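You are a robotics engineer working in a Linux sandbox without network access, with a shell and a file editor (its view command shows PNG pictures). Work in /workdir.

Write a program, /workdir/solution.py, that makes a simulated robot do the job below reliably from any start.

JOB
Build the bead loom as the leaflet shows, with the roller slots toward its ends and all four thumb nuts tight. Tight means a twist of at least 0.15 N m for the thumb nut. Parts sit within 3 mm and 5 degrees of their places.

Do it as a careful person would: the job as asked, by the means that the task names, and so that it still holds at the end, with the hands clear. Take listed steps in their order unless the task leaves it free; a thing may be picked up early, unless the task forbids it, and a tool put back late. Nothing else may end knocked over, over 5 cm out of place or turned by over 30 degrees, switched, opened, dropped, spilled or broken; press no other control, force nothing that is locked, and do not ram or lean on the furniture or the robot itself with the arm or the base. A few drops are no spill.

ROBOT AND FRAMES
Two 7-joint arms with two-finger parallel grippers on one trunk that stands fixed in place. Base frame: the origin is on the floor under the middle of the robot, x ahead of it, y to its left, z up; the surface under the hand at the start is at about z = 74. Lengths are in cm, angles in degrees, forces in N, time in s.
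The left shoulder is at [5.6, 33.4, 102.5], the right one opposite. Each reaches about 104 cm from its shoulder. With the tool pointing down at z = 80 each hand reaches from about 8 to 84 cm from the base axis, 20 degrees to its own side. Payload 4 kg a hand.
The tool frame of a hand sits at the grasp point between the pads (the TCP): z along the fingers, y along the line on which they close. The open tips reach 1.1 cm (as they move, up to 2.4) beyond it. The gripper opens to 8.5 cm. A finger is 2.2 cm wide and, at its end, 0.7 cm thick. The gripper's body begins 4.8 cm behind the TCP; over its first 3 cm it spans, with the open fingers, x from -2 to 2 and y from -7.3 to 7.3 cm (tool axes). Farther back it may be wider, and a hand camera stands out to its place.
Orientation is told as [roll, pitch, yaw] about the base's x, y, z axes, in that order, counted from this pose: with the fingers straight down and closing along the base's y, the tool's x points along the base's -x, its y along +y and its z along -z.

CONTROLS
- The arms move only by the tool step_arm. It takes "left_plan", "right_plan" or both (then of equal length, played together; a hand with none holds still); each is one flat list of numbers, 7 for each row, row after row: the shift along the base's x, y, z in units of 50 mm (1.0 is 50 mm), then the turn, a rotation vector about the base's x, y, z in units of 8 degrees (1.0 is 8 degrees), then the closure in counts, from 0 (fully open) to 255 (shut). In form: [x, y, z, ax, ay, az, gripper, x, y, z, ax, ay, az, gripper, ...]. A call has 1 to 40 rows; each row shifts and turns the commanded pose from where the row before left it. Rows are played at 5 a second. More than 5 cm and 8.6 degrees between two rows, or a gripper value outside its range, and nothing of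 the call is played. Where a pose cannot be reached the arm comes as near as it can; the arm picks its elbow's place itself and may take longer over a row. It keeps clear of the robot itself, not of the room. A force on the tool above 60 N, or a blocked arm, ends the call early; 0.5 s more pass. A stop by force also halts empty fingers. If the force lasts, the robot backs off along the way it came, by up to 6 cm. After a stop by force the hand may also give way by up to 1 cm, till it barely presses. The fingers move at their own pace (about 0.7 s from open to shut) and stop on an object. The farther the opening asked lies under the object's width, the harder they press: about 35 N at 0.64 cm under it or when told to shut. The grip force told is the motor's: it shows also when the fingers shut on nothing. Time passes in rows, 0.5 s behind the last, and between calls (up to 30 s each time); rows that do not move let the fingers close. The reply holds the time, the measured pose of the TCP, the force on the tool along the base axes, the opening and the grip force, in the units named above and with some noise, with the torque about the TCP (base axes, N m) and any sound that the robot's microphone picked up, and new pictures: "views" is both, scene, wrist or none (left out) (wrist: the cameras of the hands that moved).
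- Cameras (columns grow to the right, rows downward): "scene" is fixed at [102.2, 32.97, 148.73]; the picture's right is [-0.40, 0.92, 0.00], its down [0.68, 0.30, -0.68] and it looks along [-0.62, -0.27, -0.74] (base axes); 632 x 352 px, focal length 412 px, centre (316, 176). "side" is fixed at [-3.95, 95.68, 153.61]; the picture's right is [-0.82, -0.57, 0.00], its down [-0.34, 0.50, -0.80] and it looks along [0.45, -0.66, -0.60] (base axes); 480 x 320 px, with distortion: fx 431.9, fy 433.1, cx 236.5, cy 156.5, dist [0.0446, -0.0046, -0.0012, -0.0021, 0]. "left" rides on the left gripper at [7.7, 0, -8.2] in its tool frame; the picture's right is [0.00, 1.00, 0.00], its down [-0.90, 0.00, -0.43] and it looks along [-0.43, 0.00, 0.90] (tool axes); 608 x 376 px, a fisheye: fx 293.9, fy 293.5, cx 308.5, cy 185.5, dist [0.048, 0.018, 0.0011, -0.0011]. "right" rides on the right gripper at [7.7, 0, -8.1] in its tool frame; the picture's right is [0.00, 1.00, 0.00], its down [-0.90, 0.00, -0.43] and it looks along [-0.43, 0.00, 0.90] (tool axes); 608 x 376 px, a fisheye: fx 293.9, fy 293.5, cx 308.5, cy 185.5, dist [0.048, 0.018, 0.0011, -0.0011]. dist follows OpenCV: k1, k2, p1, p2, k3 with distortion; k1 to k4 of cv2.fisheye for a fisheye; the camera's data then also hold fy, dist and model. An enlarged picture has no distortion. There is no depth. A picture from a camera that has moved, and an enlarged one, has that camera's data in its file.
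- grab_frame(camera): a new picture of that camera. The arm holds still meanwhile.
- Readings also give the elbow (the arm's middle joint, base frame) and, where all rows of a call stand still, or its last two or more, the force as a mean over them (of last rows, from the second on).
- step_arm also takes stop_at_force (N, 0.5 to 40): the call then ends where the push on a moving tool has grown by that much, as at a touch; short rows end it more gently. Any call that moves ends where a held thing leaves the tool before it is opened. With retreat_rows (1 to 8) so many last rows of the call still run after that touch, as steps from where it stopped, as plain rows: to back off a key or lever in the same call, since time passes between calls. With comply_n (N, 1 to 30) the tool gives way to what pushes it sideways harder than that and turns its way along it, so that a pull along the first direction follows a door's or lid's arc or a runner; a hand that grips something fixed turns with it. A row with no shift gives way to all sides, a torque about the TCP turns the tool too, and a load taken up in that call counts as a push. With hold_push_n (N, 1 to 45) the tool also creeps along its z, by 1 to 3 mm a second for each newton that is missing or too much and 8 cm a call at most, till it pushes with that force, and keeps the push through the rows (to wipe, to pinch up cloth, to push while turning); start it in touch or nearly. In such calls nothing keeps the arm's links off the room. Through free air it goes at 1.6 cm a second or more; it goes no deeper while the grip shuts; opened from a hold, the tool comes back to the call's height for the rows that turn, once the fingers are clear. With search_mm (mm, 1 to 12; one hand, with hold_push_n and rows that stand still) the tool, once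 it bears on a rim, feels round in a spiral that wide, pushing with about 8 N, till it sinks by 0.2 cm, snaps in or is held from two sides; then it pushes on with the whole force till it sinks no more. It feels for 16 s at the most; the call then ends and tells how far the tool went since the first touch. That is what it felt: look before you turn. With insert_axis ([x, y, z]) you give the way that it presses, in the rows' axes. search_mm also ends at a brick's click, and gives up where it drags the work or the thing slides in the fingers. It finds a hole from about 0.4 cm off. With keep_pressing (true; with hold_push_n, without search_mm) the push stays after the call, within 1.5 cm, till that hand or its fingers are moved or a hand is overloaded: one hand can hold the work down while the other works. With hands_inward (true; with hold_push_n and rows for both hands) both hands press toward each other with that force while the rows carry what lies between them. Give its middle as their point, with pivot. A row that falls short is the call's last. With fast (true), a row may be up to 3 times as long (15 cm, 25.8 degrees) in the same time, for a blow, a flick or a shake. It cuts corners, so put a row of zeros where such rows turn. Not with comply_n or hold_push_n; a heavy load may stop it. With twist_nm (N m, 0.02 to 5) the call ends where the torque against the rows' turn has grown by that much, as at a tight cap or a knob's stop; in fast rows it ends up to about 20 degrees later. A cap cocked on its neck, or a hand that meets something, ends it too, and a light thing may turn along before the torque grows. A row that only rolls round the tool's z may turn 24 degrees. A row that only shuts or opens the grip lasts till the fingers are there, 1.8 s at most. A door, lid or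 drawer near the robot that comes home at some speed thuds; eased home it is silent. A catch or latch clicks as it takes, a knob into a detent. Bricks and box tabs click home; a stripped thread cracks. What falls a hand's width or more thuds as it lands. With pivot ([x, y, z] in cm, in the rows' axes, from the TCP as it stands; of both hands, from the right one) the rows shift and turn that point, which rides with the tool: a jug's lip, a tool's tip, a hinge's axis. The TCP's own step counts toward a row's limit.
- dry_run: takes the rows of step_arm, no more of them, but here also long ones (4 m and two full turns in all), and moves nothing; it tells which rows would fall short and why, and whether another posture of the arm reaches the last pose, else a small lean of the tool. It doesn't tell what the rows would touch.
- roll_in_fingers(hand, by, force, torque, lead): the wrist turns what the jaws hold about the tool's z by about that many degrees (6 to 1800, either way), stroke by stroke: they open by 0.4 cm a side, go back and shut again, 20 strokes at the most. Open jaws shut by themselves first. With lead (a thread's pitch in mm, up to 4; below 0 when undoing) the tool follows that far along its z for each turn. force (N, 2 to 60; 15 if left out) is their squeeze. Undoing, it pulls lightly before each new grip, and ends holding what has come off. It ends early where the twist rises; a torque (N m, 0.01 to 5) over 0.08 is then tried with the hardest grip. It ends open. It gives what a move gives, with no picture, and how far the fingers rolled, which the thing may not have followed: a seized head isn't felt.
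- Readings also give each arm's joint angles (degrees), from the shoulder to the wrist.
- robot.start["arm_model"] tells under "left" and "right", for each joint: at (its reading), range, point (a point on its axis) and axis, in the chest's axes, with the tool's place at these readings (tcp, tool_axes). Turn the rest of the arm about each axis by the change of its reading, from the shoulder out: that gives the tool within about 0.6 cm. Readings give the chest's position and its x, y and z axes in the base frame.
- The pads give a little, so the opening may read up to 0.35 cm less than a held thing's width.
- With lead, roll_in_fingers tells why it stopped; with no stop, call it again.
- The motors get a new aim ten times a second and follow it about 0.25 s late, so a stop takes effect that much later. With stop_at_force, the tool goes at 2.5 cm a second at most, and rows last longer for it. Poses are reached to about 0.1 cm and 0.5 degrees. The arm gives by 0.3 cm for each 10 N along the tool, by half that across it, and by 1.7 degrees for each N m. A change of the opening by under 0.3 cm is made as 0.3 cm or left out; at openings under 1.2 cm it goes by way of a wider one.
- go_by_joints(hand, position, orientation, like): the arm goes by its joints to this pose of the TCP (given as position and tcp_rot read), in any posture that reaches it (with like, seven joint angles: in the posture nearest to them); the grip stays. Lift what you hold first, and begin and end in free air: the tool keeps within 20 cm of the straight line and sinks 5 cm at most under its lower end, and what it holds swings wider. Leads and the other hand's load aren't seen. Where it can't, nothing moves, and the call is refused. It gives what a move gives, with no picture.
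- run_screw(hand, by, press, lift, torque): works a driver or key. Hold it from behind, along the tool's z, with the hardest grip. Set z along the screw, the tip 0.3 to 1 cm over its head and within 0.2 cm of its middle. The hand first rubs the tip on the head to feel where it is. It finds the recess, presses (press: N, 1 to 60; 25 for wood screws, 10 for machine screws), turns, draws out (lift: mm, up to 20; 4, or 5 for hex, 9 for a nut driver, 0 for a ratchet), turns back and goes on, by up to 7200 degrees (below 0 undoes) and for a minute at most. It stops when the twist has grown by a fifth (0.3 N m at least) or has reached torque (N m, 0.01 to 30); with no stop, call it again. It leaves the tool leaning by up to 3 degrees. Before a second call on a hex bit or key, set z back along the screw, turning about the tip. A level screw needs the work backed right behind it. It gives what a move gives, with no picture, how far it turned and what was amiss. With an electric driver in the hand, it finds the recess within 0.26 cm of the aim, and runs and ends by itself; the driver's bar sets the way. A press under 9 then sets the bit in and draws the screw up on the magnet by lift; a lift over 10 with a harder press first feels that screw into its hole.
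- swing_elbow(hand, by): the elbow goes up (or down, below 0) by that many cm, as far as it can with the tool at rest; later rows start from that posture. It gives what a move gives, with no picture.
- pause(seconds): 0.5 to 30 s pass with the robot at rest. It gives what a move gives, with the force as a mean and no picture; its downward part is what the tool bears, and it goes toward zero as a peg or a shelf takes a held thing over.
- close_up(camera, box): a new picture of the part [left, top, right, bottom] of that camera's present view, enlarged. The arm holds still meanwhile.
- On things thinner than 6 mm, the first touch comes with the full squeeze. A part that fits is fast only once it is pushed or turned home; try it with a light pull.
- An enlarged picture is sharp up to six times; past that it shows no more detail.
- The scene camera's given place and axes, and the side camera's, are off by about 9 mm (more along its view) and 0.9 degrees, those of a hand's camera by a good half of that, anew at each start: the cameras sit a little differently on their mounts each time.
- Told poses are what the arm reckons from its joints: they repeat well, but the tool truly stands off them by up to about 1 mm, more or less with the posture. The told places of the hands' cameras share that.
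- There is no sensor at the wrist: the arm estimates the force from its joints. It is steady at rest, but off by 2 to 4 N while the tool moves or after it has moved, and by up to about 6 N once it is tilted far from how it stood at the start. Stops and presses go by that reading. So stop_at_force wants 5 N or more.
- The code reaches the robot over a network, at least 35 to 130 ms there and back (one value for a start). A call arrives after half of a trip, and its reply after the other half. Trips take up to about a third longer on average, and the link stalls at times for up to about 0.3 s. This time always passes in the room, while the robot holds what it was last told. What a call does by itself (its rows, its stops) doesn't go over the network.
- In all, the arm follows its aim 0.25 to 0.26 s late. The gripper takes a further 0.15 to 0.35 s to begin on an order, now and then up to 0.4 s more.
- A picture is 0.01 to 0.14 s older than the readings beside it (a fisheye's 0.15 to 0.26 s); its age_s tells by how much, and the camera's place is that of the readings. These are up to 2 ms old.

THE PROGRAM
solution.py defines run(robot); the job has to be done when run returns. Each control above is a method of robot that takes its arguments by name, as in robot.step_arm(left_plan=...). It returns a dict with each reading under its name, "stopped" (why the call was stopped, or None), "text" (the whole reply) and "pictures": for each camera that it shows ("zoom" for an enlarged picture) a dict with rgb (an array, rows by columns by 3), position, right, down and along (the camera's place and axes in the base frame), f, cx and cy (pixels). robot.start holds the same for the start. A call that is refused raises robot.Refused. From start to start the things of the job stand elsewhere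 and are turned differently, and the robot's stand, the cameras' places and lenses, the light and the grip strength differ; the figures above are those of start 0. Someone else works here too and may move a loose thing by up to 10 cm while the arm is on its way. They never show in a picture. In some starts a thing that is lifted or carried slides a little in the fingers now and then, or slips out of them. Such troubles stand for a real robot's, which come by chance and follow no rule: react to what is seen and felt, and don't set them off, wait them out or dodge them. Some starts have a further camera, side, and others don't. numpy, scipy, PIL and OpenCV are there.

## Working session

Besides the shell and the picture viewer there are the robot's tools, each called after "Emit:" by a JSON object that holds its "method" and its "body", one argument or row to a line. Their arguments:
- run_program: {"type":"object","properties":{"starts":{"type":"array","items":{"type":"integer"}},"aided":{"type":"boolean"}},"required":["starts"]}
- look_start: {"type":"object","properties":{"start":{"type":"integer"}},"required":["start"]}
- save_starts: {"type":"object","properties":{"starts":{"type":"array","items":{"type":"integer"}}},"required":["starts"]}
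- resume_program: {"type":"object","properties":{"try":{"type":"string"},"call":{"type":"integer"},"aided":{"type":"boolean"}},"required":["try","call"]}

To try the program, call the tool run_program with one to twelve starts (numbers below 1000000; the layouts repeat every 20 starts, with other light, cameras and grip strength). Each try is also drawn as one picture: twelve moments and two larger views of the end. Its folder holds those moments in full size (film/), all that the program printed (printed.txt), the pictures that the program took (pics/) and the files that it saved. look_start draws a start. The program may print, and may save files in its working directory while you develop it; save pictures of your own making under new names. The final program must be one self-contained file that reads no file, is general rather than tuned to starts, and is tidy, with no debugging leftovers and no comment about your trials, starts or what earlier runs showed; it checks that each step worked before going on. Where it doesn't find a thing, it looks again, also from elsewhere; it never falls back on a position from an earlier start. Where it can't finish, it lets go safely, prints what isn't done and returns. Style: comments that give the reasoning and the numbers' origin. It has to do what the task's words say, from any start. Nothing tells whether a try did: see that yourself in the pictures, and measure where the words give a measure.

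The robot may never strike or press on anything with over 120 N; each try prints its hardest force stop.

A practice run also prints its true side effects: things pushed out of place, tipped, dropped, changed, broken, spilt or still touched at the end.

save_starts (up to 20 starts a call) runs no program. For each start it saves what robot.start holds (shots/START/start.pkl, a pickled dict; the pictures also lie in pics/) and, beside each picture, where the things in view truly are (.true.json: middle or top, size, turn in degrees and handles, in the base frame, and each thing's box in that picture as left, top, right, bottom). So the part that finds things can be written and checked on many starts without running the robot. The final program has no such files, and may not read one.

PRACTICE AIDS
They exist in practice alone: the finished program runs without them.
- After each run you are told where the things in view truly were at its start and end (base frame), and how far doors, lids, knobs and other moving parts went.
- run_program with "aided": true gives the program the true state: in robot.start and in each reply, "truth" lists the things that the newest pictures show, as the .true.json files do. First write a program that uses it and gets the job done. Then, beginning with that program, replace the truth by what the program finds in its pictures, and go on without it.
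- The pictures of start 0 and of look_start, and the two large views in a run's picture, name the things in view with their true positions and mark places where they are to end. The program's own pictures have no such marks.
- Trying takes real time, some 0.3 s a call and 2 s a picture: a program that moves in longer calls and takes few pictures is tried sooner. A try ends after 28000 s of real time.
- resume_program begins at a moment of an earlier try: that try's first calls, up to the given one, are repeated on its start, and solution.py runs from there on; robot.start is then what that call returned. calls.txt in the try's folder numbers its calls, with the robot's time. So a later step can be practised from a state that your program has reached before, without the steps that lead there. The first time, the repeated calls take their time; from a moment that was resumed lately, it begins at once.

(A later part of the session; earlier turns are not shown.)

```bash
cd /workdir; cat src/c_fit.py src/d_parts.py
```

```text
def adjust(terms, spread, reach, rounds=5):
    """Finds the numbers x (zero at first, each about as uncertain as its spread) that lay shapes on their edges.

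    A term is (view, shape, others, place); place(x) gives the camera's and the shape's pose. Edges are sought
    within reach (cm) at first and ever nearer then. Returns x, the edges' share that was found, and the outlines.
    """
    spread = np.asarray(spread, float)
    x = np.zeros(len(spread))
    for level in range(rounds + 1):
        outlines, offsets, weights, widths, slopes = [], [], [], [], []
        for view, shape, others, place in terms:
            view.pose, T = place(x)
            outline = Outline(view, shape, T, others)
            last = max(0.05 * outline.scale, 2.0)    # neither the shapes nor the pictures are truer than this
            first = max(reach * outline.scale, last)
            width = int(round(first * (last / first) ** min(level / (rounds - 1), 1)))
            offset, weight = outline.match(width)
            slope = np.zeros((len(offset), len(x)))
            for i, step in enumerate(1e-3 * np.eye(len(x))):
                camera, moved = place(x + step)
                pixels = view.image_of(apply(inverse(camera) @ moved, outline.points))
                slope[:, i] = ((pixels - outline.pixels) * outline.normals).sum(1) / 1e-3
            outlines.append(outline)
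            offsets.append(offset), weights.append(weight), slopes.append(slope)
            widths.append(np.full(len(offset), width))
        offset, weight, width, slope = map(np.concatenate, (offsets, weights, widths, slopes))
        if len(offset) < 12:
            return x, 0.0, outlines
        if level == rounds:
            return x, float(np.mean(np.minimum(2 * weight, 1) * (np.abs(offset) < 0.65 * width))), outlines
        step = np.zeros(len(x))
        for tolerance in (1.0, 0.6, 0.4, 0.3, 0.3):
            # Points far off the fit belong to other edges and lose their say. Neighbouring points share
            # their errors, so each counts as if it were good to just 1.5 pixels.
            say = weight / (1 + ((slope @ step - offset) / (tolerance * width + 0.3)) ** 2) ** 2 / 1.5 ** 2
            step = np.linalg.solve(slope.T @ (slope * say[:, None]) + np.diag(spread ** -2.0),
                                   slope.T @ (say * offset) - x / spread ** 2)
        x = x + step


class Match:
    """A shape's pose as fitted, the share of its edges that was found there, and on how many points that rests."""

    def __init__(self, T, share, outlines):
        self.pose, self.share, self.outlines = rigid(T), share, outlines
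        self.count = sum(len(o.points) for o in outlines)
        # Chance alone finds up to half of any outline, so only what lies beyond that speaks for the shape.
        self.evidence = self.count * (share - 0.5)
        self.likely = share > LIKELY and self.count >= 20


def refine(views, shape, guess, spread, reach, others=(), frame=None):
    """Fits a pose near the guess. The spread (3 shifts, 3 turns) is told in frame; if left out, level at the guess."""
    frame = pose(guess[:3, 3]) if frame is None else frame
    rest = inverse(frame) @ guess
    terms = [(v, shape, others, lambda x, camera=v.pose: (camera, frame @ nudge(x) @ rest)) for v in views]
    x, share, outlines = adjust(terms, spread, reach)
    return Match(frame @ nudge(x) @ rest, share, outlines)


def support(view, shape, guess, moves, blur, others=()):
    """How well a picture's edges back each of many moved copies of the guess: the mean, and over how many points.

    moves is a stack of poses that act in the base frame; blur (cm) is about half the step between them.
    """
    outline = Outline(view, shape, guess, others, 2 * blur)
    every = max(1, len(outline.points) // 80)
    points, normals = apply(guess, outline.points[::every]), outline.normals[::every]
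    if len(points) < 6:
        return np.zeros(len(moves)), 0
    local = inverse(view.pose) @ moves
    pixels = view.image_of(points @ local[:, :3, :3].transpose(0, 2, 1) + local[:, None, :3, 3])
    tensor = view.sample(view.edge_tensor(blur * outline.scale), pixels)
    across = (tensor * np.c_[normals ** 2, 2 * normals.prod(1)]).sum(2)
    along = tensor[..., 0] + tensor[..., 1] - across
    return ((across - 0.5 * along) * view.inside(pixels)).mean(1), len(outline.points) * outline.thinning


def sweep(views, shape, guess, moves, blur, others=(), best=3):
    """Of many moved copies of the guess, the few distinct ones that the pictures back best."""
    backing = sum(np.multiply(*support(view, shape, guess, moves, blur, others)) for view in views)
    probes = apply(guess, shape.corners[:: max(1, len(shape.corners) // 8)])
    chosen = []
    for i in np.argsort(-backing)[:300]:
        if all(np.abs(apply(moves[i], probes) - apply(moves[j], probes)).max() > 5 * blur for j in chosen):
            chosen.append(i)
            if len(chosen) == best:
                break
    return [moves[i] @ guess for i in chosen]


def grid(frame, spans, steps):
    """Moves over +-spans (3 shifts, 3 turns) in the given frame, as poses that act in the base frame."""
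    ranges = [np.arange(-np.ceil(s / d), np.ceil(s / d) + 1) * d for s, d in zip(spans, steps)]
    six = np.stack(np.meshgrid(*ranges, indexing='ij'), -1).reshape(-1, 6)
    moves = np.tile(np.eye(4), (len(six), 1, 1))
    moves[:, :3, :3] = Rotation.from_rotvec(six[:, 3:], degrees=True).as_matrix()
    moves[:, :3, 3] = six[:, :3]
    return frame @ moves @ inverse(frame)


def locate(views, shape, guess, spans, spread, others=(), frame=None):
    """Searches +-spans round the guess (3 shifts, 3 turns, in frame) and fits the shape where it matches best."""
    frame = pose(guess[:3, 3]) if frame is None else frame
    radius = np.linalg.norm(apply(inverse(frame) @ guess, shape.corners), axis=1).max()
    step = 0.1
    while True:
        steps = np.array([step] * 3 + [np.degrees(1.5 * step / radius)] * 3)
        if np.prod(2 * np.ceil(np.asarray(spans) / steps) + 1) < 6000:
            break
        step *= 1.15
    starts = sweep(views, shape, guess, grid(frame, spans, steps), step / 2, others)
    fits = [refine(views, shape, T, spread, max(1.5 * step, 0.2), others, T @ inverse(guess) @ frame) for T in starts]
    return max(fits, key=lambda match: match.share * min(1.0, match.count / max(fits[0].count, 1)) ** 0.5)


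# ---------------------------------------------------------------------------
# The kit and what stands round it, measured in enlarged pictures
# ---------------------------------------------------------------------------

MORTISE_X, MORTISE_Y = 10.8, 4.0          # the mortises' middles, from the base's middle
BASE_TOP = 2.0
CHEEK_TOP, TENON, STUD = 6.0, 1.2, 1.8    # over the shoulder, under it, and over the cheek's top
SLOT_X, STUD_X = 1.6, -1.6                # along the cheek, from its middle
SLOT_DEPTH = 2.4
ROLLER_RADIUS, NECK_RADIUS = 1.16, 0.4
COMB_TOP, SPRING_TOP = 1.1, 1.8
NUT_TOP, NUT_FLATS = 2.0, 2.6
FIRST_THREAD = 0.6                        # over its seat a nut meets its thread, which has a pitch of 0.1 cm


def base_shape():
    """Origin under its middle, x along it."""
    shape = box((-15, 15), (-6.2, 6.2), (0, BASE_TOP))
    for x, y in product((-MORTISE_X, MORTISE_X), (-MORTISE_Y, MORTISE_Y)):
        shape += rim(oblong((x - 2.05, x + 2.05), (y - 0.65, y + 0.65), BASE_TOP))
    return shape


def cheek_shape():
    """Origin in the middle of its shoulder, x toward the slot. The tenon gets no edges: mostly it is sunk."""
    top, floor, near, far = CHEEK_TOP, CHEEK_TOP - SLOT_DEPTH, SLOT_X - 0.475, SLOT_X + 0.475
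    prong = [(3.2, 0), (3.2, top - 0.8), (2.8, top), (far + 0.2, top), (far, top - 0.3)]
    back = [(near, top - 0.3), (near - 0.2, top), (-3.2, top), (-3.2, 0)]
    shape = plate([*prong, (far, floor), (near, floor), *back], 1.2).only_edges()
    for piece in ([*prong, (far, 0)], [(near, 0), *back], [(-3.2, 0), (3.2, 0), (3.2, floor), (-3.2, floor)]):
        shape += plate(piece, 1.2).only_solids()
    stud = lathe([(0.29, top), (0.29, top + STUD - 0.1), (0.2, top + STUD)], 16).moved(shift(STUD_X))
    return shape + stud + box((-2, 2), (-0.6, 0.6), (-TENON, 0)).only_solids()


def roller_shape():
    """Origin in its middle, x along it."""
    def drum(radius, start, end):
        return lathe([(radius, start), (radius, end)], 24)
    end = drum(NECK_RADIUS, 3.24, 4.78) + drum(ROLLER_RADIUS, 4.78, 6.0)
    return (drum(ROLLER_RADIUS, -3.24, 3.24) + end + end.moved(turn(180))).moved(turn(y=90))


def comb_shape():
    """Origin under its middle, x along it. The spring has no steady outline and only hides things."""
    shape = box((-5.3, 5.3), (-1, 1), (0, COMB_TOP))
    for x in (-MORTISE_Y, MORTISE_Y):
        shape += rim(circle(x, 0, COMB_TOP, 0.39)) + rim(circle(x, 0, 0, 0.39), -UP)
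    return shape + box((-2.4, 2.4), (-0.35, 0.35), (COMB_TOP, SPRING_TOP)).only_solids()


def nut_shape():
    """Origin under its hub, x and y across flats of its twelve-sided head."""
    head = lathe([(1.35, 0.9), (1.35, NUT_TOP - 0.11), (1.2, NUT_TOP)], 12).moved(turn(z=15))
    return head + lathe([(0.8, 0), (0.8, 0.9)], 20) + rim(circle(0, 0, 0, 0.33), -UP)


LEAFLET_FACE = turn(y=-60)    # its x runs up the sheet, which leans back by 30 degrees


def leaflet_shape():
    """Origin in the middle of its foot, x to its back. The clearest edges are those of its view from above."""
    sheet = box((0, 30.3), (-21, 21), (-0.3, 0)) + rim(oblong((3.9, 9.6), (-19.3, -5.7), 0))
    stand = plate([(0.5, 0), (19.5, 0), (15.3, 26)], 40).only_solids()
    return sheet.moved(LEAFLET_FACE) + stand


class Kind:
    """One sort of thing.

    marks: points of it that show its colour, the first near its middle.
    rests: the ways it lies on a level face at z = 0, each as (pose, flips, yaws). flips counts the quarter turns
           to the way it is built in; yaws is the range of turns about the vertical that look different.
    twins: the turns that leave it as it is.
    holds: where the pads can take it, each as (point, closing axis, width, how far the tips pass the point, cost).
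           The cost is for a hold that is far from the middle or small; most of those are for a fallen part.
    entry: how far it has to be over its seat to hang free of everything.
    extra: what hands have to keep clear of besides its shape.
    """

    def __init__(self, name, shape, colour, marks, rests, twins=(np.eye(4),), holds=(), entry=0.0, extra=Shape()):
        self.name, self.shape, self.colour, self.marks = name, shape, colour, np.array(marks, float)
        self.rests, self.twins, self.holds, self.entry, self.bulk = rests, twins, holds, entry, shape + extra
        self.radius = np.linalg.norm((shape.corners - self.marks[0])[:, :2], axis=1).max()

    @cached_property
    def probes(self):
        """Where it can bear on something: its corners, and for a part also points along its edges, 0.8 cm apart."""
        along = [np.linspace(a, b, int(norm(b - a) / 0.8) + 2) for a, b in self.shape.edges[:, :2] if self.holds]
        points = np.vstack([self.shape.corners, *along])
        return points[np.unique(np.round(points / 0.8), axis=0, return_index=True)[1]]

    def flips(self, T):
        """The quarter turns that a part at this pose is from the way it is built in."""
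        ups = [(twin[:3, :3] @ rest[2, :3], flips) for rest, flips, _ in self.rests for twin in self.twins]
        return max(ups, key=lambda up: up[0] @ T[2, :3])[1]


AS_IT_IS = [(np.eye(4), 0, (0, 180))]

BASE = Kind('base', base_shape(), 'light wood', [(0, 0, 2), *oblong((-6, 6), (-5, 5), 2), (14, 0, 2), (-14, 0, 2)],
            AS_IT_IS)
RACK = Kind('cheek rack', box((-11, 11), (-3.6, 3.6), (0, 1.7)), 'dark wood',
            [(0, 0, 1), *oblong((-10.3, 10.3), (-3.4, 3.4), 1), *oblong((-5.6, 5.6), (-3.4, 3.4), 1)], AS_IT_IS)
REST = Kind('roller rest', box((-6, 6), (-6.5, 6.5), (0, 0.6)), 'dark wood',
            [(0, 0, 0.6), *oblong((-5, 5), (-5.5, 5.5), 0.6)], AS_IT_IS,
            extra=box((-4.7, 4.7), (-4.7, 4.7), (0, 1.0)))    # its rails, whichever way they run
LEAFLET = Kind('leaflet', leaflet_shape(), 'light wood',
               apply(LEAFLET_FACE, [(6.7, -12.5, 0), *oblong((5, 8.5), (-15, -10), 0), (6.7, 3, 0), (19, 15, 0)]),
               [(np.eye(4), 0, (-45, 45))],    # it is there to be read, so it faces the robot
               extra=plate([(-0.8, 0), (20, 0), (15, 27.4)], 43.4))    # 0.7 cm more, since its outline is faint

CHEEK = Kind('cheek', cheek_shape(), 'light wood', [(0, 0, 3), *oblong((-2.5, 2.6), (0, 0), 5)[:2], (0, 0, 5.5)],
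             [(shift(z=TENON), 0, (0, 360)),
              (shift(z=0.6) @ turn(90), 1, (0, 360)), (shift(z=0.6) @ turn(-90), 1, (0, 360)),
              (shift(z=3.2) @ turn(y=90), 1, (0, 360)), (shift(z=3.2) @ turn(y=-90), 1, (0, 360))],
             holds=[((0, 0, 4.2), Y, 1.2, 1.55, 0), ((0, 0, 3.6), X, 6.4, 0.8, 1.5), ((0, 0, 1.4), X, 6.4, 0.8, 2),
                    ((0, 0, 2.4), UP, CHEEK_TOP + TENON, 0.45, 3), ((-3.3, 0, 3), UP, CHEEK_TOP, 0.45, 4),
                    ((3.3, 0, 3), UP, CHEEK_TOP, 0.45, 5), ((0, 0, -1.3), X, 4.0, 0.45, 4),    # the tenon
                    ((STUD_X, 0, 7.35), X, 0.58, 0.45, 4)],                                    # the stud
             entry=TENON)
ROLLER = Kind('roller', roller_shape(), 'dark wood', [(0, 0, 0), (2.5, 0, 0), (-2.5, 0, 0), (5.4, 0, 0), (-5.4, 0, 0)],
              [(shift(z=ROLLER_RADIUS), 0, (0, 180)), (shift(z=6) @ turn(y=90), 1, (0, 1))],
              twins=(np.eye(4), turn(z=180)),
              holds=[((x, 0, 0), Y, 2 * ROLLER_RADIUS, 0.95, 0.4 * x) for x in (0, 1, 2, 5.2)]
              + [((0, 0, 0.9), X, 6.5, 0.25, 4)],    # from within its necks, which needs no room beside it
              entry=SLOT_DEPTH - NECK_RADIUS + ROLLER_RADIUS)
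COMB = Kind('comb', comb_shape(), 'teal', [(0, 0, 0.5), *oblong((-3, 3), (-0.6, 0.6), 0.5), (4.9, 0, 0.5), (-4.9, 0, 0.5)],
            [(np.eye(4), 0, (0, 180)), (shift(z=5.3) @ turn(y=90), 1, (0, 360)),
             (shift(z=1) @ turn(90), 2, (0, 360)), (shift(z=1.45) @ turn(135), 2, (0, 360)),
             (shift(z=SPRING_TOP) @ turn(180), 2, (0, 180))],
            twins=(np.eye(4), turn(z=180)),
            holds=[((x, 0, 0.55), Y, 2.0, 0.35, 0.4 * x) for x in (0, 1.5, 3.8, 5.2)]
            + [((x, 0, 0.55), UP, COMB_TOP, 0.6, 0.4 * x) for x in (4.1, 5.2)]
            + [((x, 0, 0.55), unit(Y - UP), 2.2, 0.85, 3 + 0.4 * x) for x in (0, 2, 4.1)],    # tilted on its spring
            entry=STUD)
NUT = Kind('thumb nut', nut_shape(), 'brass', [(0, 0, 1.4), *oblong((-0.5, 0.5), (-0.5, 0.5), 1.4)],
           [(np.eye(4), 0, (0, 30)), (shift(z=NUT_FLATS / 2) @ turn(y=90), 1, (0, 360)),
            (shift(z=0.7) @ turn(y=60), 1, (0, 360)), (shift(z=NUT_TOP) @ turn(180), 2, (0, 30))],
           twins=[turn(z=a) for a in range(0, 360, 30)],
           holds=[((0, 0, 1.45), Y, NUT_FLATS, 1.1, 0), ((0, 0, 1), UP, NUT_TOP, 0.9, 2)],
           entry=STUD - COMB_TOP - FIRST_THREAD)


class Thing:
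    """A thing at a pose. A part that is in doubt has to be inspected from nearby before it is taken."""

    def __init__(self, kind, T, in_doubt=False):
        self.kind, self.pose, self.in_doubt = kind, T, in_doubt

    @property
    def shape(self):
        return self.kind.shape.moved(self.pose)

    @property
    def middle(self):
        return apply(self.pose, self.kind.marks[0])


def solids_of(things):
    return [solid for thing in things for solid in thing.shape.solids]


class Seat:
    """A place in the loom, told in the base's frame. It is done once its part was seen to sit right (a nut: tight)."""

    def __init__(self, kind, T):
        self.kind, self.pose, self.filled, self.done = kind, T, False, False
        self.landing = shift(z=FIRST_THREAD if kind is NUT else 0) @ T    # where the part comes to rest when let down

    def misfit(self, T):
        """How far a part at T, told in the base's frame, is from sitting here: (cm, degrees).

        Nothing sinks below its seat: 0.3 cm that way are the error in depth of a look from above. A nut may be
        anywhere on its thread. A roller may be rolled any way, and lie either way round like a comb.
        """
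        off = inverse(self.pose) @ T
        beside = norm(off[:3, 3] - UP * np.clip(off[2, 3], -0.3, self.landing[2, 3] - self.pose[2, 3]))
        if self.kind is NUT:
            return beside, angle(off[:3, 2], UP)
        if self.kind is ROLLER:
            return beside, min(angle(off[:3, 0], X), angle(off[:3, 0], -X))
        return beside, min(gap(off, twin)[1] for twin in self.kind.twins)


def seats():
    """All twelve, in the leaflet's order. One end is the other turned round, with the slots toward the outside."""
    shoulder = BASE_TOP + 0.05    # the parts are seen to ride this much over what bears them
    top = shoulder + CHEEK_TOP
    one_end = {CHEEK: [shift(MORTISE_X, y, shoulder) for y in (-MORTISE_Y, MORTISE_Y)],
               ROLLER: [shift(MORTISE_X + SLOT_X, 0, top - SLOT_DEPTH + NECK_RADIUS) @ turn(z=90)],
               COMB: [shift(MORTISE_X + STUD_X, 0, top) @ turn(z=90)],
               NUT: [shift(MORTISE_X + STUD_X, y, top + COMB_TOP) for y in (-MORTISE_Y, MORTISE_Y)]}
    return [Seat(kind, turn(z=end) @ T) for kind, poses in one_end.items() for end in (0, 180) for T in poses]
```

```bash
cd /workdir; cat src/e_hand.py
```

```text
# ---------------------------------------------------------------------------
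# A hand
# ---------------------------------------------------------------------------

FINGERS_DOWN = pose(axes=np.diag([-1.0, 1.0, -1.0]))
FULLY_OPEN = 8.52
STILL = np.zeros(6)


def tool(position, yaw, pitch=0.0):
    """A tool pose. At yaw 0 the camera is on the robot's side; a positive pitch turns its view toward straight down."""
    return pose(position) @ turn(z=yaw) @ turn(y=pitch) @ FINGERS_DOWN


def yaw_of(T):
    """The turn about the vertical that is left once the tool's lean is taken out."""
    R = T[:3, :3] @ FINGERS_DOWN[:3, :3]
    return float(np.degrees(np.arctan2(R[1, 0] - R[0, 1], R[0, 0] + R[1, 1])))


def lean_of(T):
    return angle(T[..., :3, 2], -UP)


def tip_reach(width):
    """How far the finger tips lie beyond the TCP at an opening; the pads were measured in the hand's own pictures."""
    return float(np.interp(width, [0, 1.33, 2.83, 5.24, 7.0, 8.53], [2.37, 2.35, 2.27, 1.97, 1.55, 1.06]))


def pads(width):
    """The two pads in the tool frame: 3.75 x 2.18 x 0.67 cm, with the tips' corners rounded by 0.49."""
    tip, a = tip_reach(width), np.radians(np.linspace(0, 90, 5))
    corner = np.c_[0.6 + 0.49 * np.cos(a), tip - 0.49 + 0.49 * np.sin(a)]
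    pad = plate([(-1.09, tip - 3.75), (1.09, tip - 3.75), *corner, *(corner[::-1] * [-1, 1])], 0.67)
    ends = pad.edges[:, :2]
    pad.edges[(np.ptp(ends[..., 1], axis=1) > 0.1) & (ends[:, 0, 2] > tip - 1), 4, 0] = 0    # no edges in the rounding
    pad = pad.moved(shift(y=width / 2 + 0.335))
    return pad + pad.moved(turn(z=180))


def jaw_pieces(width, tip):
    """Both fingers and the palm as pairs of oblongs in the tool frame, measured in the other hand's pictures."""
    side = width / 2
    levels = [oblong((-half, half), span, z) for half, span, z in [
        (2.0, (0, 4.0), -10.2), (2.0, (0.5, 6.3 + side / 4), -7.6),                          # links
        (1.45, (side, side + 3.1), tip - 4.65), (1.1, (side, side + 1.3), tip - 3.75),       # knuckle
        (1.1, (side, side + 1.25), tip - 0.65), (1.1, (side, side + 0.7), tip - 0.35),       # pad and its back
        (0.75, (side, side + 0.7), tip)]]
    finger = np.array(list(zip(levels, levels[1:])))
    return [*finger, *(finger * [-1, -1, 1]), np.array([oblong((-2, 2), (-3.8, 3.8), z) for z in (-10.2, -5.1)])]


@lru_cache(None)
def jaws(width):
    """Solids that enclose what the camera sees of its own hand, with 0.15 cm to spare."""
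    pieces = jaw_pieces(width, tip_reach(width))
    return Shape((), [loft(piece).solids[0] + [0, 0, 0, 0.15] for piece in pieces])


@lru_cache(None)
def skin(opening, width):
    """Points on the outside of the whole hand at an opening, with the tips as far out as they come at width."""
    def faces(piece, spacing):
        points = np.array(piece, float)[:, [0, 1, 3, 2]].reshape(2, 2, 2, 3)
        for axis in range(3):
            first, last = np.split(points, 2, axis)
            count = int(np.linalg.norm(last - first, axis=-1).max() / spacing) + 2
            points = np.concatenate([first + t * (last - first) for t in np.linspace(0, 1, count)], axis)
        inner = np.zeros(points.shape[:3], bool)
        inner[1:-1, 1:-1, 1:-1] = True
        return points[~inner]
    blocks = [((-4.5, 4.5), (-4.5, 4.5), (-36, -10.2)), ((-5.4, -3), (-2.5, 2.5), (-12.3, -8.3)),    # body
              ((6.5, 9.8), (-1.3, 1.3), (-12.7, -8)), ((3.3, 7.6), (-4.6, 4.6), (-17.2, -13.4))]     # camera
    return np.vstack([faces(p, 0.45 if p[0, 0, 2] > -4 else 0.9) for p in jaw_pieces(opening, tip_reach(width))]
                     + [faces([oblong(x, y, h) for h in z], 2.0) for x, y, z in blocks])


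def way(A, B, spin, step, turn_step=8.0):
    """Poses along the straight line from A to B, turning by spin about the vertical; long ways ease in and out."""
    lean_change = turn_between(A, turn(z=-spin) @ B)
    count = int(np.ceil(max(gap(A, B)[0] / step, (abs(spin) + norm(lean_change)) / turn_step, 1)))
    shares = np.ones(count) if count < 3 else np.r_[0.5, np.ones(count - 1), 0.5]
    return [pose(A[:3, 3] + t * (B[:3, 3] - A[:3, 3]), (turn(z=t * spin) @ turn(*(t * lean_change)) @ A)[:3, :3])
            for t in np.cumsum(shares) / shares.sum()]


def rows_through(poses):
    return [np.r_[B[:3, 3] - A[:3, 3], turn_between(A, B)] for A, B in zip(poses, poses[1:])]


class Hand:
    """One arm with its gripper and camera. load is the part that it holds, at its pose in the tool frame."""

    def __init__(self, robot, side):
        self.robot, self.side = robot, side
        self.sign = 1 if side == 'left' else -1
        self.closure, self.load, self.load_width = 0, None, None
        self.read(robot.start)
        self.aim = self.pose
        model = robot.start['arm_model'][side]
        joints = np.array(model['point']) + robot.start['chest position']
        self.shoulder = joints[1]
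        self.upper_arm, self.lower_arm = norm(joints[3] - joints[1]), norm(joints[5] - joints[3])
        self.hand_length = norm(np.subtract(model['tcp'], model['point'][5]))
        self.lens = robot.start['pictures'][side]
        self.camera = inverse(self.pose) @ told_pose(self.lens)

    def read(self, reply):
        def value(name):
            return np.array(reply[f'{self.side}_{name}'], float)
        self.told = {'position': value('position').tolist(), 'orientation': value('tcp_rot').tolist()}
        axes = Rotation.from_euler('xyz', value('tcp_rot'), degrees=True).as_matrix()
        self.pose = pose(value('position'), axes) @ FINGERS_DOWN
        self.force, self.joints = value('contact_force'), value('joint angles')
        self.width, self.squeeze = float(value('grip_width')), float(value('finger_force'))
        return reply

    # -- reach; these take one tool pose or a stack of them --

    def wrist(self, T):
        """From the shoulder to the wrist."""
        return T[..., :3, 3] - self.hand_length * T[..., :3, 2] - self.shoulder

    def forearm(self, T):
        """The way that the forearm points, with the elbow up."""
        wrist = self.wrist(T)
        span, along = np.linalg.norm(wrist, axis=-1, keepdims=True), unit(wrist)
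        cos = np.clip((span ** 2 + self.lower_arm ** 2 - self.upper_arm ** 2) / (2 * span * self.lower_arm), -1, 1)
        return along * cos - unit(UP - along * along[..., 2:]) * np.sqrt(1 - cos ** 2)

    def winding(self, T):
        """How far the last joint is wound from its stop, 0 to 360 degrees.

        The stop lies where the camera points at the elbow. The elbow hangs outward, which is worth about 10 degrees.
        """
        return (self.sign * bearing(np.einsum('...i,...ij->...j', -self.forearm(T), T[..., :3, :3])) + 10) % 360

    def strain(self, T):
        """What a pose costs the arm: 0 if it is easy, infinite if it is out of reach."""
        span, longest = np.linalg.norm(self.wrist(T), axis=-1), self.upper_arm + self.lower_arm
        bend, to_stop = angle(self.forearm(T), T[..., :3, 2]), np.abs(wrap(self.winding(T)))
        # The elbow folds to a span of 24.3 cm and the wrist bends by 117 degrees. A straight wrist swings wildly.
        # Beyond 24 cm on the other side the other hand is in the way.
        possible = ((span > 27) & (span < longest - 1.5) & (bend > 15) & (bend < 112) & (to_stop > 12)
                    & (self.sign * T[..., 1, 3] > -24) & (self.sign * (self.wrist(T) + self.shoulder)[..., 1] > -24))
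        excess = [(span - longest + 6) / 4, (38 - span) / 8, (bend - 100) / 10, (35 - bend) / 10, (35 - to_stop) / 20]
        return np.where(possible, sum(np.maximum(e, 0) ** 2 for e in excess), np.inf)

    def spin(self, A, B):
        """The turn about the vertical that takes the tool from A, near where it is, to B without passing the stop."""
        wound = self.winding(A)
        wound += 360 * round((180 - self.joints[6] - wound) / 360)
        wanted = self.sign * (self.winding(B) - wound) + wrap(bearing(self.wrist(B)) - bearing(self.wrist(A)))
        return wanted + wrap(yaw_of(B) - yaw_of(A) - wanted)

    def plan_of(self, rows):
        plan = np.c_[np.array(rows) / [5, 5, 5, 8, 8, 8], np.full(len(rows), self.closure)]
        return {f'{self.side}_plan': plan.ravel().tolist()}

    def can_reach(self, T):
        """The robot's own word on coming down to T from above."""
        above = shift(z=10) @ T
        rows = rows_through([self.aim, *way(self.aim, above, self.spin(self.aim, above), 15.0, 30.0), T])
        return f'{self.side} hand would fall short' not in self.robot.dry_run(**self.plan_of(rows))

    # -- moving --

    def play(self, rows, **options):
        """Plays rows of (shift, rotation vector), in as many calls as they need. Returns why it stopped, or None.

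        Rows add to the commanded pose, which is not told, so it is counted along in aim. Joint friction keeps the
        tool up to 0.1 cm and 0.5 degrees off it, now this way and now that; so aim only leans toward the readings,
        and takes them over where the two have plainly parted.
        """
        for i in range(0, len(rows), 40):
            part = rows[i:i + 40]
            stopped = self.read(self.robot.step_arm(**self.plan_of(part), **options))['stopped']
            for row in part:
                self.aim = pose(self.aim[:3, 3] + row[:3], (turn(*row[3:]) @ self.aim)[:3, :3])
            (off, turned), free = gap(self.aim, self.pose), abs(self.force[2]) < 4
            if stopped or off > (0.25 if free else 1.2) or turned > 1.5:
                self.aim = self.pose
            elif free and np.abs(part).sum() > 2:
                self.aim = pose(0.75 * self.aim[:3, 3] + 0.25 * self.pose[:3, 3],
                                (turn(*(0.25 * turn_between(self.aim, self.pose))) @ self.aim)[:3, :3])
            if self.load and self.width < self.load_width - 0.6:
                name, self.load = self.load.kind.name, None
                raise Trouble(f'a {name} slipped out of the fingers', self.pose[:3, 3])
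            if stopped:
                return stopped
        return None

    def follow(self, poses, **options):
        """Goes through the poses and comes to rest at the last."""
        if not (np.abs(poses[-1][:3, 3] - self.shoulder) < 110).all():
            raise Trouble('a reckoning led out of the room')
        stopped = self.play(rows_through([self.aim, *poses]) + [STILL], **options)
        off, turned = gap(self.pose, poses[-1])
        if off > 0.5 or turned > 3:
            raise Trouble(f'the {self.side} hand {"met something" if stopped else "fell short"}', self.pose[:3, 3])

    def go(self, T, step=3.0, **options):
        """Moves straight to a pose nearby, turning the shorter way."""
        self.follow(way(self.aim, T, wrap(yaw_of(T) - yaw_of(self.aim)), step), **options)

    def feel_to(self, T, step, force):
        """Moves toward T until it touches. Returns whether it did."""
        rows = rows_through([self.aim, *way(self.aim, T, wrap(yaw_of(T) - yaw_of(self.aim)), step)])
        return self.play(rows + [STILL], stop_at_force=force) is not None

    def roll(self, degrees, step, **options):
        """Turns the upright tool about itself, counter-clockwise from above. Returns whether it was stopped."""
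        count = int(np.ceil(abs(degrees) / step))
        return count > 0 and self.play([np.r_[0, 0, 0, 0, 0, degrees / count]] * count, **options) is not None

    @property
    def tangled(self):
        """The shoulder has two postures, a half turn apart in joints 1 and 3. One of them soon meets joint 1's stop."""
        return abs(self.joints[0]) > 100

    def untangle(self):
        """Changes to the shoulder's other posture if need be. The tool swings, so this is for free air."""
        if self.tangled and not self.load:
            like = [wrap(self.joints[0] + 180), -self.joints[1], wrap(self.joints[2] + 180), *self.joints[3:]]
            with suppress(self.robot.Refused):
                self.read(self.robot.go_by_joints(hand=self.side, like=[float(q) for q in like], **self.told))
            self.aim = self.pose

    def open_to(self, width):
        """Sets the closure for the rows to come."""
        self.closure = int(np.clip(round(255 * (1 - width / FULLY_OPEN)), 0, 255))

    def grip(self, width):
        self.open_to(width)
        self.play([STILL] * 3)

    def let_go(self, width):
        self.load = None
        self.grip(width)

    def body(self):
        """Points on the hand and its load in the tool frame, for the opening that it has and for the one asked."""
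        widths = {round(self.width * 2) / 2, round(2 * FULLY_OPEN * (1 - self.closure / 255)) / 2}
        return np.vstack([skin(w, w) for w in widths] + ([self.load.shape.corners] if self.load else []))

    # -- looking --

    def aimed_at(self, point, distance, yaw, pitch=0.0):
        """The tool pose that has this point in the middle of the camera's picture."""
        T = tool((0, 0, 0), yaw, pitch)
        T[:3, 3] = point - apply(T @ self.camera, [0, 0, distance])
        return T

    def view_of(self, picture):
        return View(picture, self.pose @ self.camera, jaws(round(self.width, 1)).moved(self.pose).solids)

    def look(self):
        return self.view_of(self.robot.grab_frame(camera=self.side)['pictures'][self.side])

    def enlarge(self, low, high):
        reply = self.robot.close_up(camera=self.side, box=[int(v) for v in (*low, *high)])
        return self.view_of(reply['pictures']['zoom'])

    def look_closely(self, points, margin):
        """An enlarged picture of these points and margin cm round them."""
        wide = self.view_of(self.lens)
        pixels = wide.project(points)
        extra = margin * wide.focal[0] / np.linalg.norm(points - wide.eye, axis=1).min()
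        low = np.clip(pixels.min(0) - extra, 0, [wide.width - 60, wide.height - 60])
        return self.enlarge(low, np.clip(pixels.max(0) + extra, low + 60, [wide.width, wide.height]))
```

```bash
cd /workdir; cat src/f_search.py
```

```text
# ---------------------------------------------------------------------------
# Finding things on the table
# ---------------------------------------------------------------------------

NEAR, FAR, SIDE = 12.0, 100.0, 70.0    # the part of the room that is mapped: a little more than the hands reach


def lattice(step, z):
    x, y = np.meshgrid(np.arange(NEAR, FAR, step), np.arange(-SIDE, SIDE, step), indexing='ij')
    return np.dstack([x, y, np.full(x.shape, z)])


class Table:
    """The table's height and outline. The floor has the colour of wood, so parts are sought on the table alone."""
    DEPTH = 60.0    # its far edge doesn't show: another table of the same grey stands against it

    def __init__(self, views, z):
        self.z = z
        points = lattice(1.0, z)
        grey = other = 0
        for view in views:
            flat = points.reshape(-1, 3)
            seen, shown = view.sees(flat), view.shows('grey', flat)
            grey, other = grey + (seen & shown), other + (seen & ~shown)
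        # Grey things off the table's plane fall on another place in each view, and are outvoted.
        bare = (grey > 2 * other).reshape(points.shape[:2]).astype(np.uint8)
        self.bare = cv2.morphologyEx(bare, cv2.MORPH_OPEN, np.ones((3, 3), np.uint8))
        # The table stands square to the robot: its near edge is the first row that is grey over half a metre.
        rows = np.flatnonzero(self.bare.sum(1) > 50)
        if not len(rows):
            raise Trouble('the table is not in view')
        columns = np.flatnonzero(self.bare[rows[0]:rows[0] + 12].sum(0) >= 6)
        self.low = points[rows[0], columns[0], :2]
        self.high = points[rows[0], columns[-1], :2] + [self.DEPTH, 0]

    def holds(self, points, margin=0.0):
        return ((points[..., :2] >= self.low + margin) & (points[..., :2] <= self.high - margin)).all(-1)


class Relief:
    """The height of the things over each spot of the table, every thing grown by a margin.

    A hand that is clear of the relief can also come and go straight up.
    """
    CELL = 0.2

    def __init__(self, z, things, margin=0.0):
        self.heights = np.full((int((FAR - NEAR) / self.CELL), int(2 * SIDE / self.CELL)), z, np.float32)
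        for thing in things:
            shape = thing.kind.bulk.moved(thing.pose) if margin else thing.shape
            i, j = np.transpose(self.cells(np.array([shape.corners.min(0) - margin, shape.corners.max(0) + margin])))
            rows, columns = np.mgrid[i[0]:j[0] + 1, i[1]:j[1] + 1]
            spots = np.dstack([rows, columns]) * self.CELL + [NEAR, -SIDE]
            for planes in shape.solids:
                rise = np.where(np.abs(planes[:, 2]) < 1e-6, 1e-6, planes[:, 2])
                bounds = (planes[:, 3] + margin - spots @ planes[:, :2].T) / rise
                top, bottom = bounds[..., rise > 0].min(2), bounds[..., rise < 0].max(2)
                self.heights[rows, columns] = np.maximum(self.heights[rows, columns], np.where(top >= bottom, top, z))

    def cells(self, points):
        cells = np.rint((points[..., :2] - [NEAR, -SIDE]) / self.CELL).astype(int)
        return tuple(np.clip(cells[..., k], 0, self.heights.shape[k] - 1) for k in (0, 1))

    def under(self, points):
        return self.heights[self.cells(points)]

    def clearance(self, points):
        return float((points[..., 2] - self.under(points)).min())


def watching(views, thing, known):
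    """The three nearest views that show a good part of the thing's place."""
    marks = apply(thing.pose, thing.kind.marks)
    return sorted((v for v in views if v.sees(marks, known).mean() > 0.3), key=lambda v: norm(v.eye - marks[0]))[:3]


def confirm(views, guess, known, reach):
    """The fit of a thing within reach of the guess, or None unless most of its outline and colour show there."""
    views = watching(views, guess, known)
    if not views:
        return None
    spread = [1, 1, 0.5, 6, 6, 8] if guess.kind.holds else [1.5, 1.5, 0.4, 0.3, 0.3, 4]    # a part may lie tilted
    match = refine(views, guess.kind.shape, guess.pose, spread, reach, known, pose(guess.middle))
    marks = apply(match.pose, guess.kind.marks)
    colours = np.concatenate([v.shows(guess.kind.colour, marks)[v.sees(marks, known)] for v in views])
    return match if match.likely and len(colours) and colours.mean() > 0.45 else None


def spring_side(views, T, known):
    """A comb's bar fits as well upside down. Of the two poses this is the one that has the spring on the mottled face.

    The ratio of red to green strays by 0.1 over the coils and by 0.01 over the bare bar, in light as in shade.
    """
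    def mottle(T):
        face = apply(T, [(x, y, COMB_TOP) for x, y in product(np.linspace(-2, 2, 41), np.linspace(-0.6, 0.6, 13))])
        score = 0
        for view in views:
            red, green, _ = view.sample(view.tones, view.project(face)).T
            facing = max(unit(view.eye - T[:3, 3]) @ T[:3, 2], 0)
            score += facing * view.sees(face, known).all() * (np.std(red / green) - 0.04)
        return score
    return max((T, T @ shift(z=COMB_TOP) @ turn(180)), key=mottle)


def overlap(thing, other):
    """Whether one's marks lie inside the other, which two real things can't."""
    return any(b.shape.contains(apply(a.pose, a.kind.marks), 0.1).mean() > 0.3
               for a, b in ((thing, other), (other, thing)))


UPRIGHT, FALLEN, LEANING = range(3)    # the ways of lying, from the likeliest on


class Hunt:
    """A search for things of one kind among the known things, all over the table or within (point, radius)."""

    def __init__(self, views, kind, table, things, within=None):
        self.views, self.kind, self.things, self.known = views, kind, things, solids_of(things)
        self.step = 0.35 if kind.holds else 0.7
        bearers = things if kind.holds else []
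        self.floor, self.props = Relief(table.z, bearers), Relief(table.z, bearers, 0.4)
        spots = lattice(self.step, table.z).reshape(-1, 3)
        spots = spots[table.holds(spots, -3)]
        if within is not None:
            spots = spots[np.linalg.norm(spots[:, :2] - within[0][:2], axis=1) < within[1]]
        # Each spot is left to the three cameras that were nearest to it.
        self.spots, self.leads = spots, []
        self.watched = np.array([np.linalg.norm(spots - view.eye, axis=1) for view in views]).argsort(0).argsort(0) < 3

    def turns(self, way):
        """The poses in which the kind may lie, with its middle at the origin: a list of yaws for each attitude."""
        kind, apart = self.kind, min(15, np.degrees(1.5 * self.step / self.kind.radius))
        for rest, flips, yaws in kind.rests:
            centred = shift(*-apply(rest, kind.marks[0])) @ rest
            if way == LEANING:
                for tilt, sides in ((14, 6), (28, 10), (42, 12)):
                    for side in np.arange(sides) * 360 / sides:
                        yield [turn(z=yaw) @ turn(tilt) @ turn(z=side) @ centred for yaw in np.arange(0, 360, 1.5 * apart)]
            elif (flips > 0) == (way == FALLEN):
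                yield [turn(z=yaw) @ centred for yaw in np.arange(*yaws, apart)]

    def tinted(self, height):
        """The spots that show the kind's colour at this height over the table or a bearer, and which views see them."""
        raised = self.floor.under(self.spots) - self.spots[:, 2]
        beside = np.array([(0, 0, 0), *oblong((-0.45, 0.45), (-0.45, 0.45), 0)])    # the middle itself may glint
        middles, shown = self.spots + (height + raised[:, None]) * UP, np.zeros(len(raised), bool)
        for view, mine in zip(self.views, self.watched):
            for which, points in ((mine, middles), (mine & (raised > 0), self.spots + height * UP)):
                hit = view.shows(self.kind.colour, points[which, None] + beside).any(1)
                hit[hit] = view.sees(points[which][hit], self.known)
                shown[which] |= hit
        return self.spots[shown], self.watched[:, shown] & [view.sees(middles[shown], self.known) for view in self.views]

    def settle(self, spots, lying, leaning):
        """Lets the thing down over each spot. Returns where its middle comes to rest, and whether it would stay."""
        probes = apply(lying, self.kind.probes)
        cells = self.floor.cells(spots[:, None] + probes)
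        heights = (self.floor.heights[cells] - probes[:, 2]).max(1)
        stays = np.ones(len(heights), bool)
        if leaning:    # seen from any side, something has to bear it beyond its middle
            touching = heights[:, None] + probes[:, 2] < self.props.heights[cells] + 0.3
            stays = (touching.astype(np.float32) @ (probes[:, :2] @ circle(0, 0, 0, 1, 8)[:, :2].T > -0.3)).all(1)
        return np.c_[spots[:, :2], heights], stays

    def hunches(self, lying, spots, seen, leaning):
        """The places at which the pictures best back the thing lying so, by colour and edges: rows of (score, pose)."""
        kind = self.kind
        seeds, stays = self.settle(spots, lying, leaning)
        scores = np.zeros(len(seeds))
        tiles = np.floor(seeds / max(8, kind.radius)) @ [10000, 100, 1]
        for view, mine in zip(self.views, seen):
            likely = np.flatnonzero(mine & stays)
            likely = likely[view.shows(kind.colour, seeds[likely, None] + apply(lying, kind.marks)).mean(1) >= 0.55]
            for tile in np.unique(tiles[likely]):    # the outline changes little over a tile
                group = likely[tiles[likely] == tile]
                anchor = seeds[group[len(group) // 2]]
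                moves = np.tile(np.eye(4), (len(group), 1, 1))
                moves[:, :3, 3] = seeds[group] - anchor
                means, count = support(view, kind.shape, pose(anchor) @ lying, moves, self.step / 2, self.known)
                scores[group] += means * min(1.0, count / (12 * kind.radius)) ** 0.5    # a scrap of outline fits anywhere
        scores /= seen.sum(0) + 0.3    # the mean over the views, with a slight leaning to more of them
        best = [i for tile in np.unique(tiles[scores > 0]) for i in np.argsort(-scores * (tiles == tile))[:6]]
        return [(scores[i], pose(seeds[i]) @ lying) for i in best if scores[i] > 0]

    def fits(self, way, tries):
        """Fits from about so many of the best hunches, leaving out those that are like one tried before."""
        guesses = []
        for attitude, yaws in enumerate(self.turns(way)):
            spots, seen = self.tinted(-apply(yaws[0], self.kind.probes)[:, 2].min())
            guesses += [(score, attitude, T) for lying in yaws
                        for score, T in self.hunches(lying, spots, seen, way == LEANING)]
        tried = []
        for score, attitude, T in sorted(guesses, key=lambda guess: -guess[0]):
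            guess = Thing(self.kind, T)
            alike = [t for a, t in tried if a == attitude and norm(t.middle - guess.middle) < 0.6 * self.kind.radius + 0.5]
            if len(alike) < 3 and not any(norm(t.middle - guess.middle) < 3 * self.step and gap(t.pose, T)[1] < 20
                                          for t in alike):
                tried.append((attitude, guess))
                self.leads.append((score, guess.middle))
                if len(tried) >= tries:
                    break
        return self.confirmed([guess.pose for _, guess in tried])

    def narrow(self):
        """Keeps just the spots round the two best leads so far: a part that leans looks much like one that lies."""
        reach, places = self.kind.radius / 2 + 1.5, []
        for _, point in sorted(self.leads, key=lambda lead: -lead[0]):
            if len(places) < 2 and all(norm(point[:2] - place) > reach for place in places):
                places.append(point[:2])
        near = (np.linalg.norm(self.spots[:, None, :2] - np.reshape(places, (-1, 2)), axis=2) < reach).any(1)
        self.spots, self.watched = self.spots[near], self.watched[:, near]

    def confirmed(self, poses):
        """The fits near these poses that are likely and that leave the known things their room."""
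        fits = filter(None, (confirm(self.views, Thing(self.kind, T), self.known, 2 * self.step) for T in poses))
        return [fit for fit in fits if not any(overlap(Thing(self.kind, fit.pose), thing) for thing in self.things)]

    def best(self, fits, wanted):
        """Up to wanted things from these fits, the surest first."""
        found = []
        for fit in sorted(fits, key=lambda fit: -fit.evidence):
            thing = Thing(self.kind, fit.pose)
            if len(found) < wanted and not any(overlap(thing, other) for other in found):
                found.append(thing)
        return found


class Bench:
    """What is known to be on the table: the base with its filled seats, and the other things."""

    def __init__(self, table):
        self.table, self.base, self.seats, self.others, self.in_hand = table, None, seats(), [], None
        self.stocked = False    # until the first stock is taken nothing has been touched, so nothing has fallen
        self.phantoms = []    # what was taken for a part until it was seen from nearby

    def things(self, but=()):
        built = [Thing(s.kind, self.base.pose @ s.pose) for s in self.seats if s.filled and s not in but]
        return [t for t in [self.base, *self.others] if t and t not in but] + built

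    def loom(self, but=()):
        """What is built so far, in the base's frame. Only the cheeks add edges: the other parts have too much play."""
        return sum(((s.kind.shape if s.kind is CHEEK else s.kind.shape.only_solids()).moved(s.pose)
                    for s in self.seats if s.filled and s not in but), BASE.shape)

    def of_kind(self, kind):
        return [thing for thing in self.others if thing.kind is kind]

    def missing(self, kind):
        needed = sum(s.kind is kind and not s.filled for s in self.seats) if kind.holds else 1
        return max(needed - len(self.of_kind(kind)) - (self.in_hand is kind), 0)

    def open_seats(self, kind):
        """The empty seats of a kind, if it is that kind's turn."""
        empty = [seat for seat in self.seats if not seat.filled]
        return [seat for seat in empty if seat.kind is kind is empty[0].kind]

    def set_base(self, T):
        """The base lies flat on the table, whatever a fit says. Its ends are alike, so it keeps the nearer heading."""
        yaw = bearing(T[:3, 0])
        if self.base and abs(wrap(yaw - bearing(self.base.pose[:3, 0]))) > 90:
            yaw += 180
        self.base = Thing(BASE, shift(*T[:2, 3], self.table.z) @ turn(z=yaw))

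    def find_base(self, views):
        """Fits the loom where it was, or else seeks it all over the table.

        That is done in each view by itself, since cameras that aren't calibrated yet disagree by a centimetre or two.
        """
        known = solids_of(self.others)
        near = watching(views, self.base, known) if self.base else []
        match = near and refine(near, self.loom(), self.base.pose, [1, 1, 0.3, 0.3, 0.3, 3], 0.6, known)
        if match and match.likely:
            return self.set_base(match.pose)
        fits = [fit for view in views for fit in Hunt([view], BASE, self.table, []).fits(UPRIGHT, 10)]
        if not fits:
            raise Trouble('the base is not to be seen')
        self.set_base(max(fits, key=lambda fit: fit.evidence).pose)

    def find_in_rack(self, views):
        """The rack has four slots across it, 5.6 cm apart. Cheeks in it hide each other, so all count as blocking."""
        for rack in self.of_kind(RACK):
            slots = [Thing(CHEEK, rack.pose @ shift(x, 0, 1.75) @ turn(z=90)) for x in (-8.4, -2.8, 2.8, 8.4)]
            empty = [slot for slot in slots if not any(overlap(slot, cheek) for cheek in self.of_kind(CHEEK))]
            for slot in empty:
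                known = solids_of([t for t in self.things() if t.kind is not CHEEK] + [s for s in slots if s is not slot])
                fits = [confirm(views, Thing(CHEEK, slot.pose @ turn(z=yaw)), known, 0.5) for yaw in (0, 180)]
                if any(fits) and self.missing(CHEEK):
                    self.others.append(Thing(CHEEK, max(filter(None, fits), key=lambda m: m.share).pose))

    def seek(self, views, kind, wanted, within, guesses=()):
        """Up to wanted things of a kind that stand upright; if it is their turn, however they may have fallen."""
        hunt = Hunt(views, kind, self.table, self.things(), within)
        landings = [self.base.pose @ seat.landing for seat in self.open_seats(kind)] if self.stocked else []
        fits = hunt.confirmed([*guesses, *landings]) + hunt.fits(UPRIGHT, 6 * wanted + 4)
        if landings:
            fits += hunt.fits(FALLEN, 6 * wanted + 16)
            if len(hunt.best([fit for fit in fits if fit.share > SURE], wanted)) < wanted:
                hunt.narrow()
                fits += hunt.fits(LEANING, 40)
        phantoms = [thing.middle for thing in self.phantoms if thing.kind is kind]
        return hunt.best([fit for fit in fits if all(norm(Thing(kind, fit.pose).middle - p) > 1.5 for p in phantoms)], wanted)

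    def inspect(self, views, part):
        """Finds how a part in doubt truly lies. One that has dropped right into a seat has filled it."""
        self.others.remove(part)
        found = self.seek(views, part.kind, 1, (part.middle, part.kind.radius / 2 + 1.5), [part.pose])
        if not found:
            self.phantoms.append(part)
            raise Trouble(f'what looked like a {part.kind.name} is none', part.middle)
        part = found[0]
        if part.kind is COMB:
            part.pose = spring_side(views, part.pose, solids_of(self.things()))
        for seat in self.open_seats(part.kind):
            beside, askew = seat.misfit(inverse(self.base.pose) @ part.pose)
            if beside < 0.2 and askew < 3:
                seat.filled, seat.done = True, part.kind is not NUT
                return
        self.others.append(part)

    def take_stock(self, views, within=None):
        """Checks that the things are where they were and seeks the missing ones, all over or within (point, radius)."""
        def concerned(thing):
            return within is None or norm((thing.middle - within[0])[:2]) < within[1] and thing.kind is not LEAFLET
        if not self.base or concerned(self.base):
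            self.find_base(views)
        gone = []
        for thing in list(filter(concerned, self.others)):
            known = solids_of(self.things(but=[thing]))
            match = confirm(views, thing, known, 0.6)
            if not match and watching(views, thing, known):
                self.others.remove(thing)
                gone.append(thing)
            elif match and norm(Thing(thing.kind, match.pose).middle - thing.middle) > 0.5:
                thing.pose, thing.in_doubt = match.pose, True
        for kind in (LEAFLET, RACK, REST):
            if self.missing(kind):    # one that isn't found again still has to be kept clear of
                self.others += self.seek(views, kind, 1, within) or [thing for thing in gone if thing.kind is kind]
        self.find_in_rack(views)
        # The kind whose turn it is comes last: once the others are known, they can't be taken for a fallen one.
        for kind in sorted((COMB, ROLLER, NUT, CHEEK), key=lambda kind: bool(self.open_seats(kind))):
            if self.missing(kind):
                found = self.seek(views, kind, self.missing(kind), within)
                self.others += [Thing(kind, thing.pose, in_doubt=self.stocked) for thing in found]
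        self.stocked = True
```

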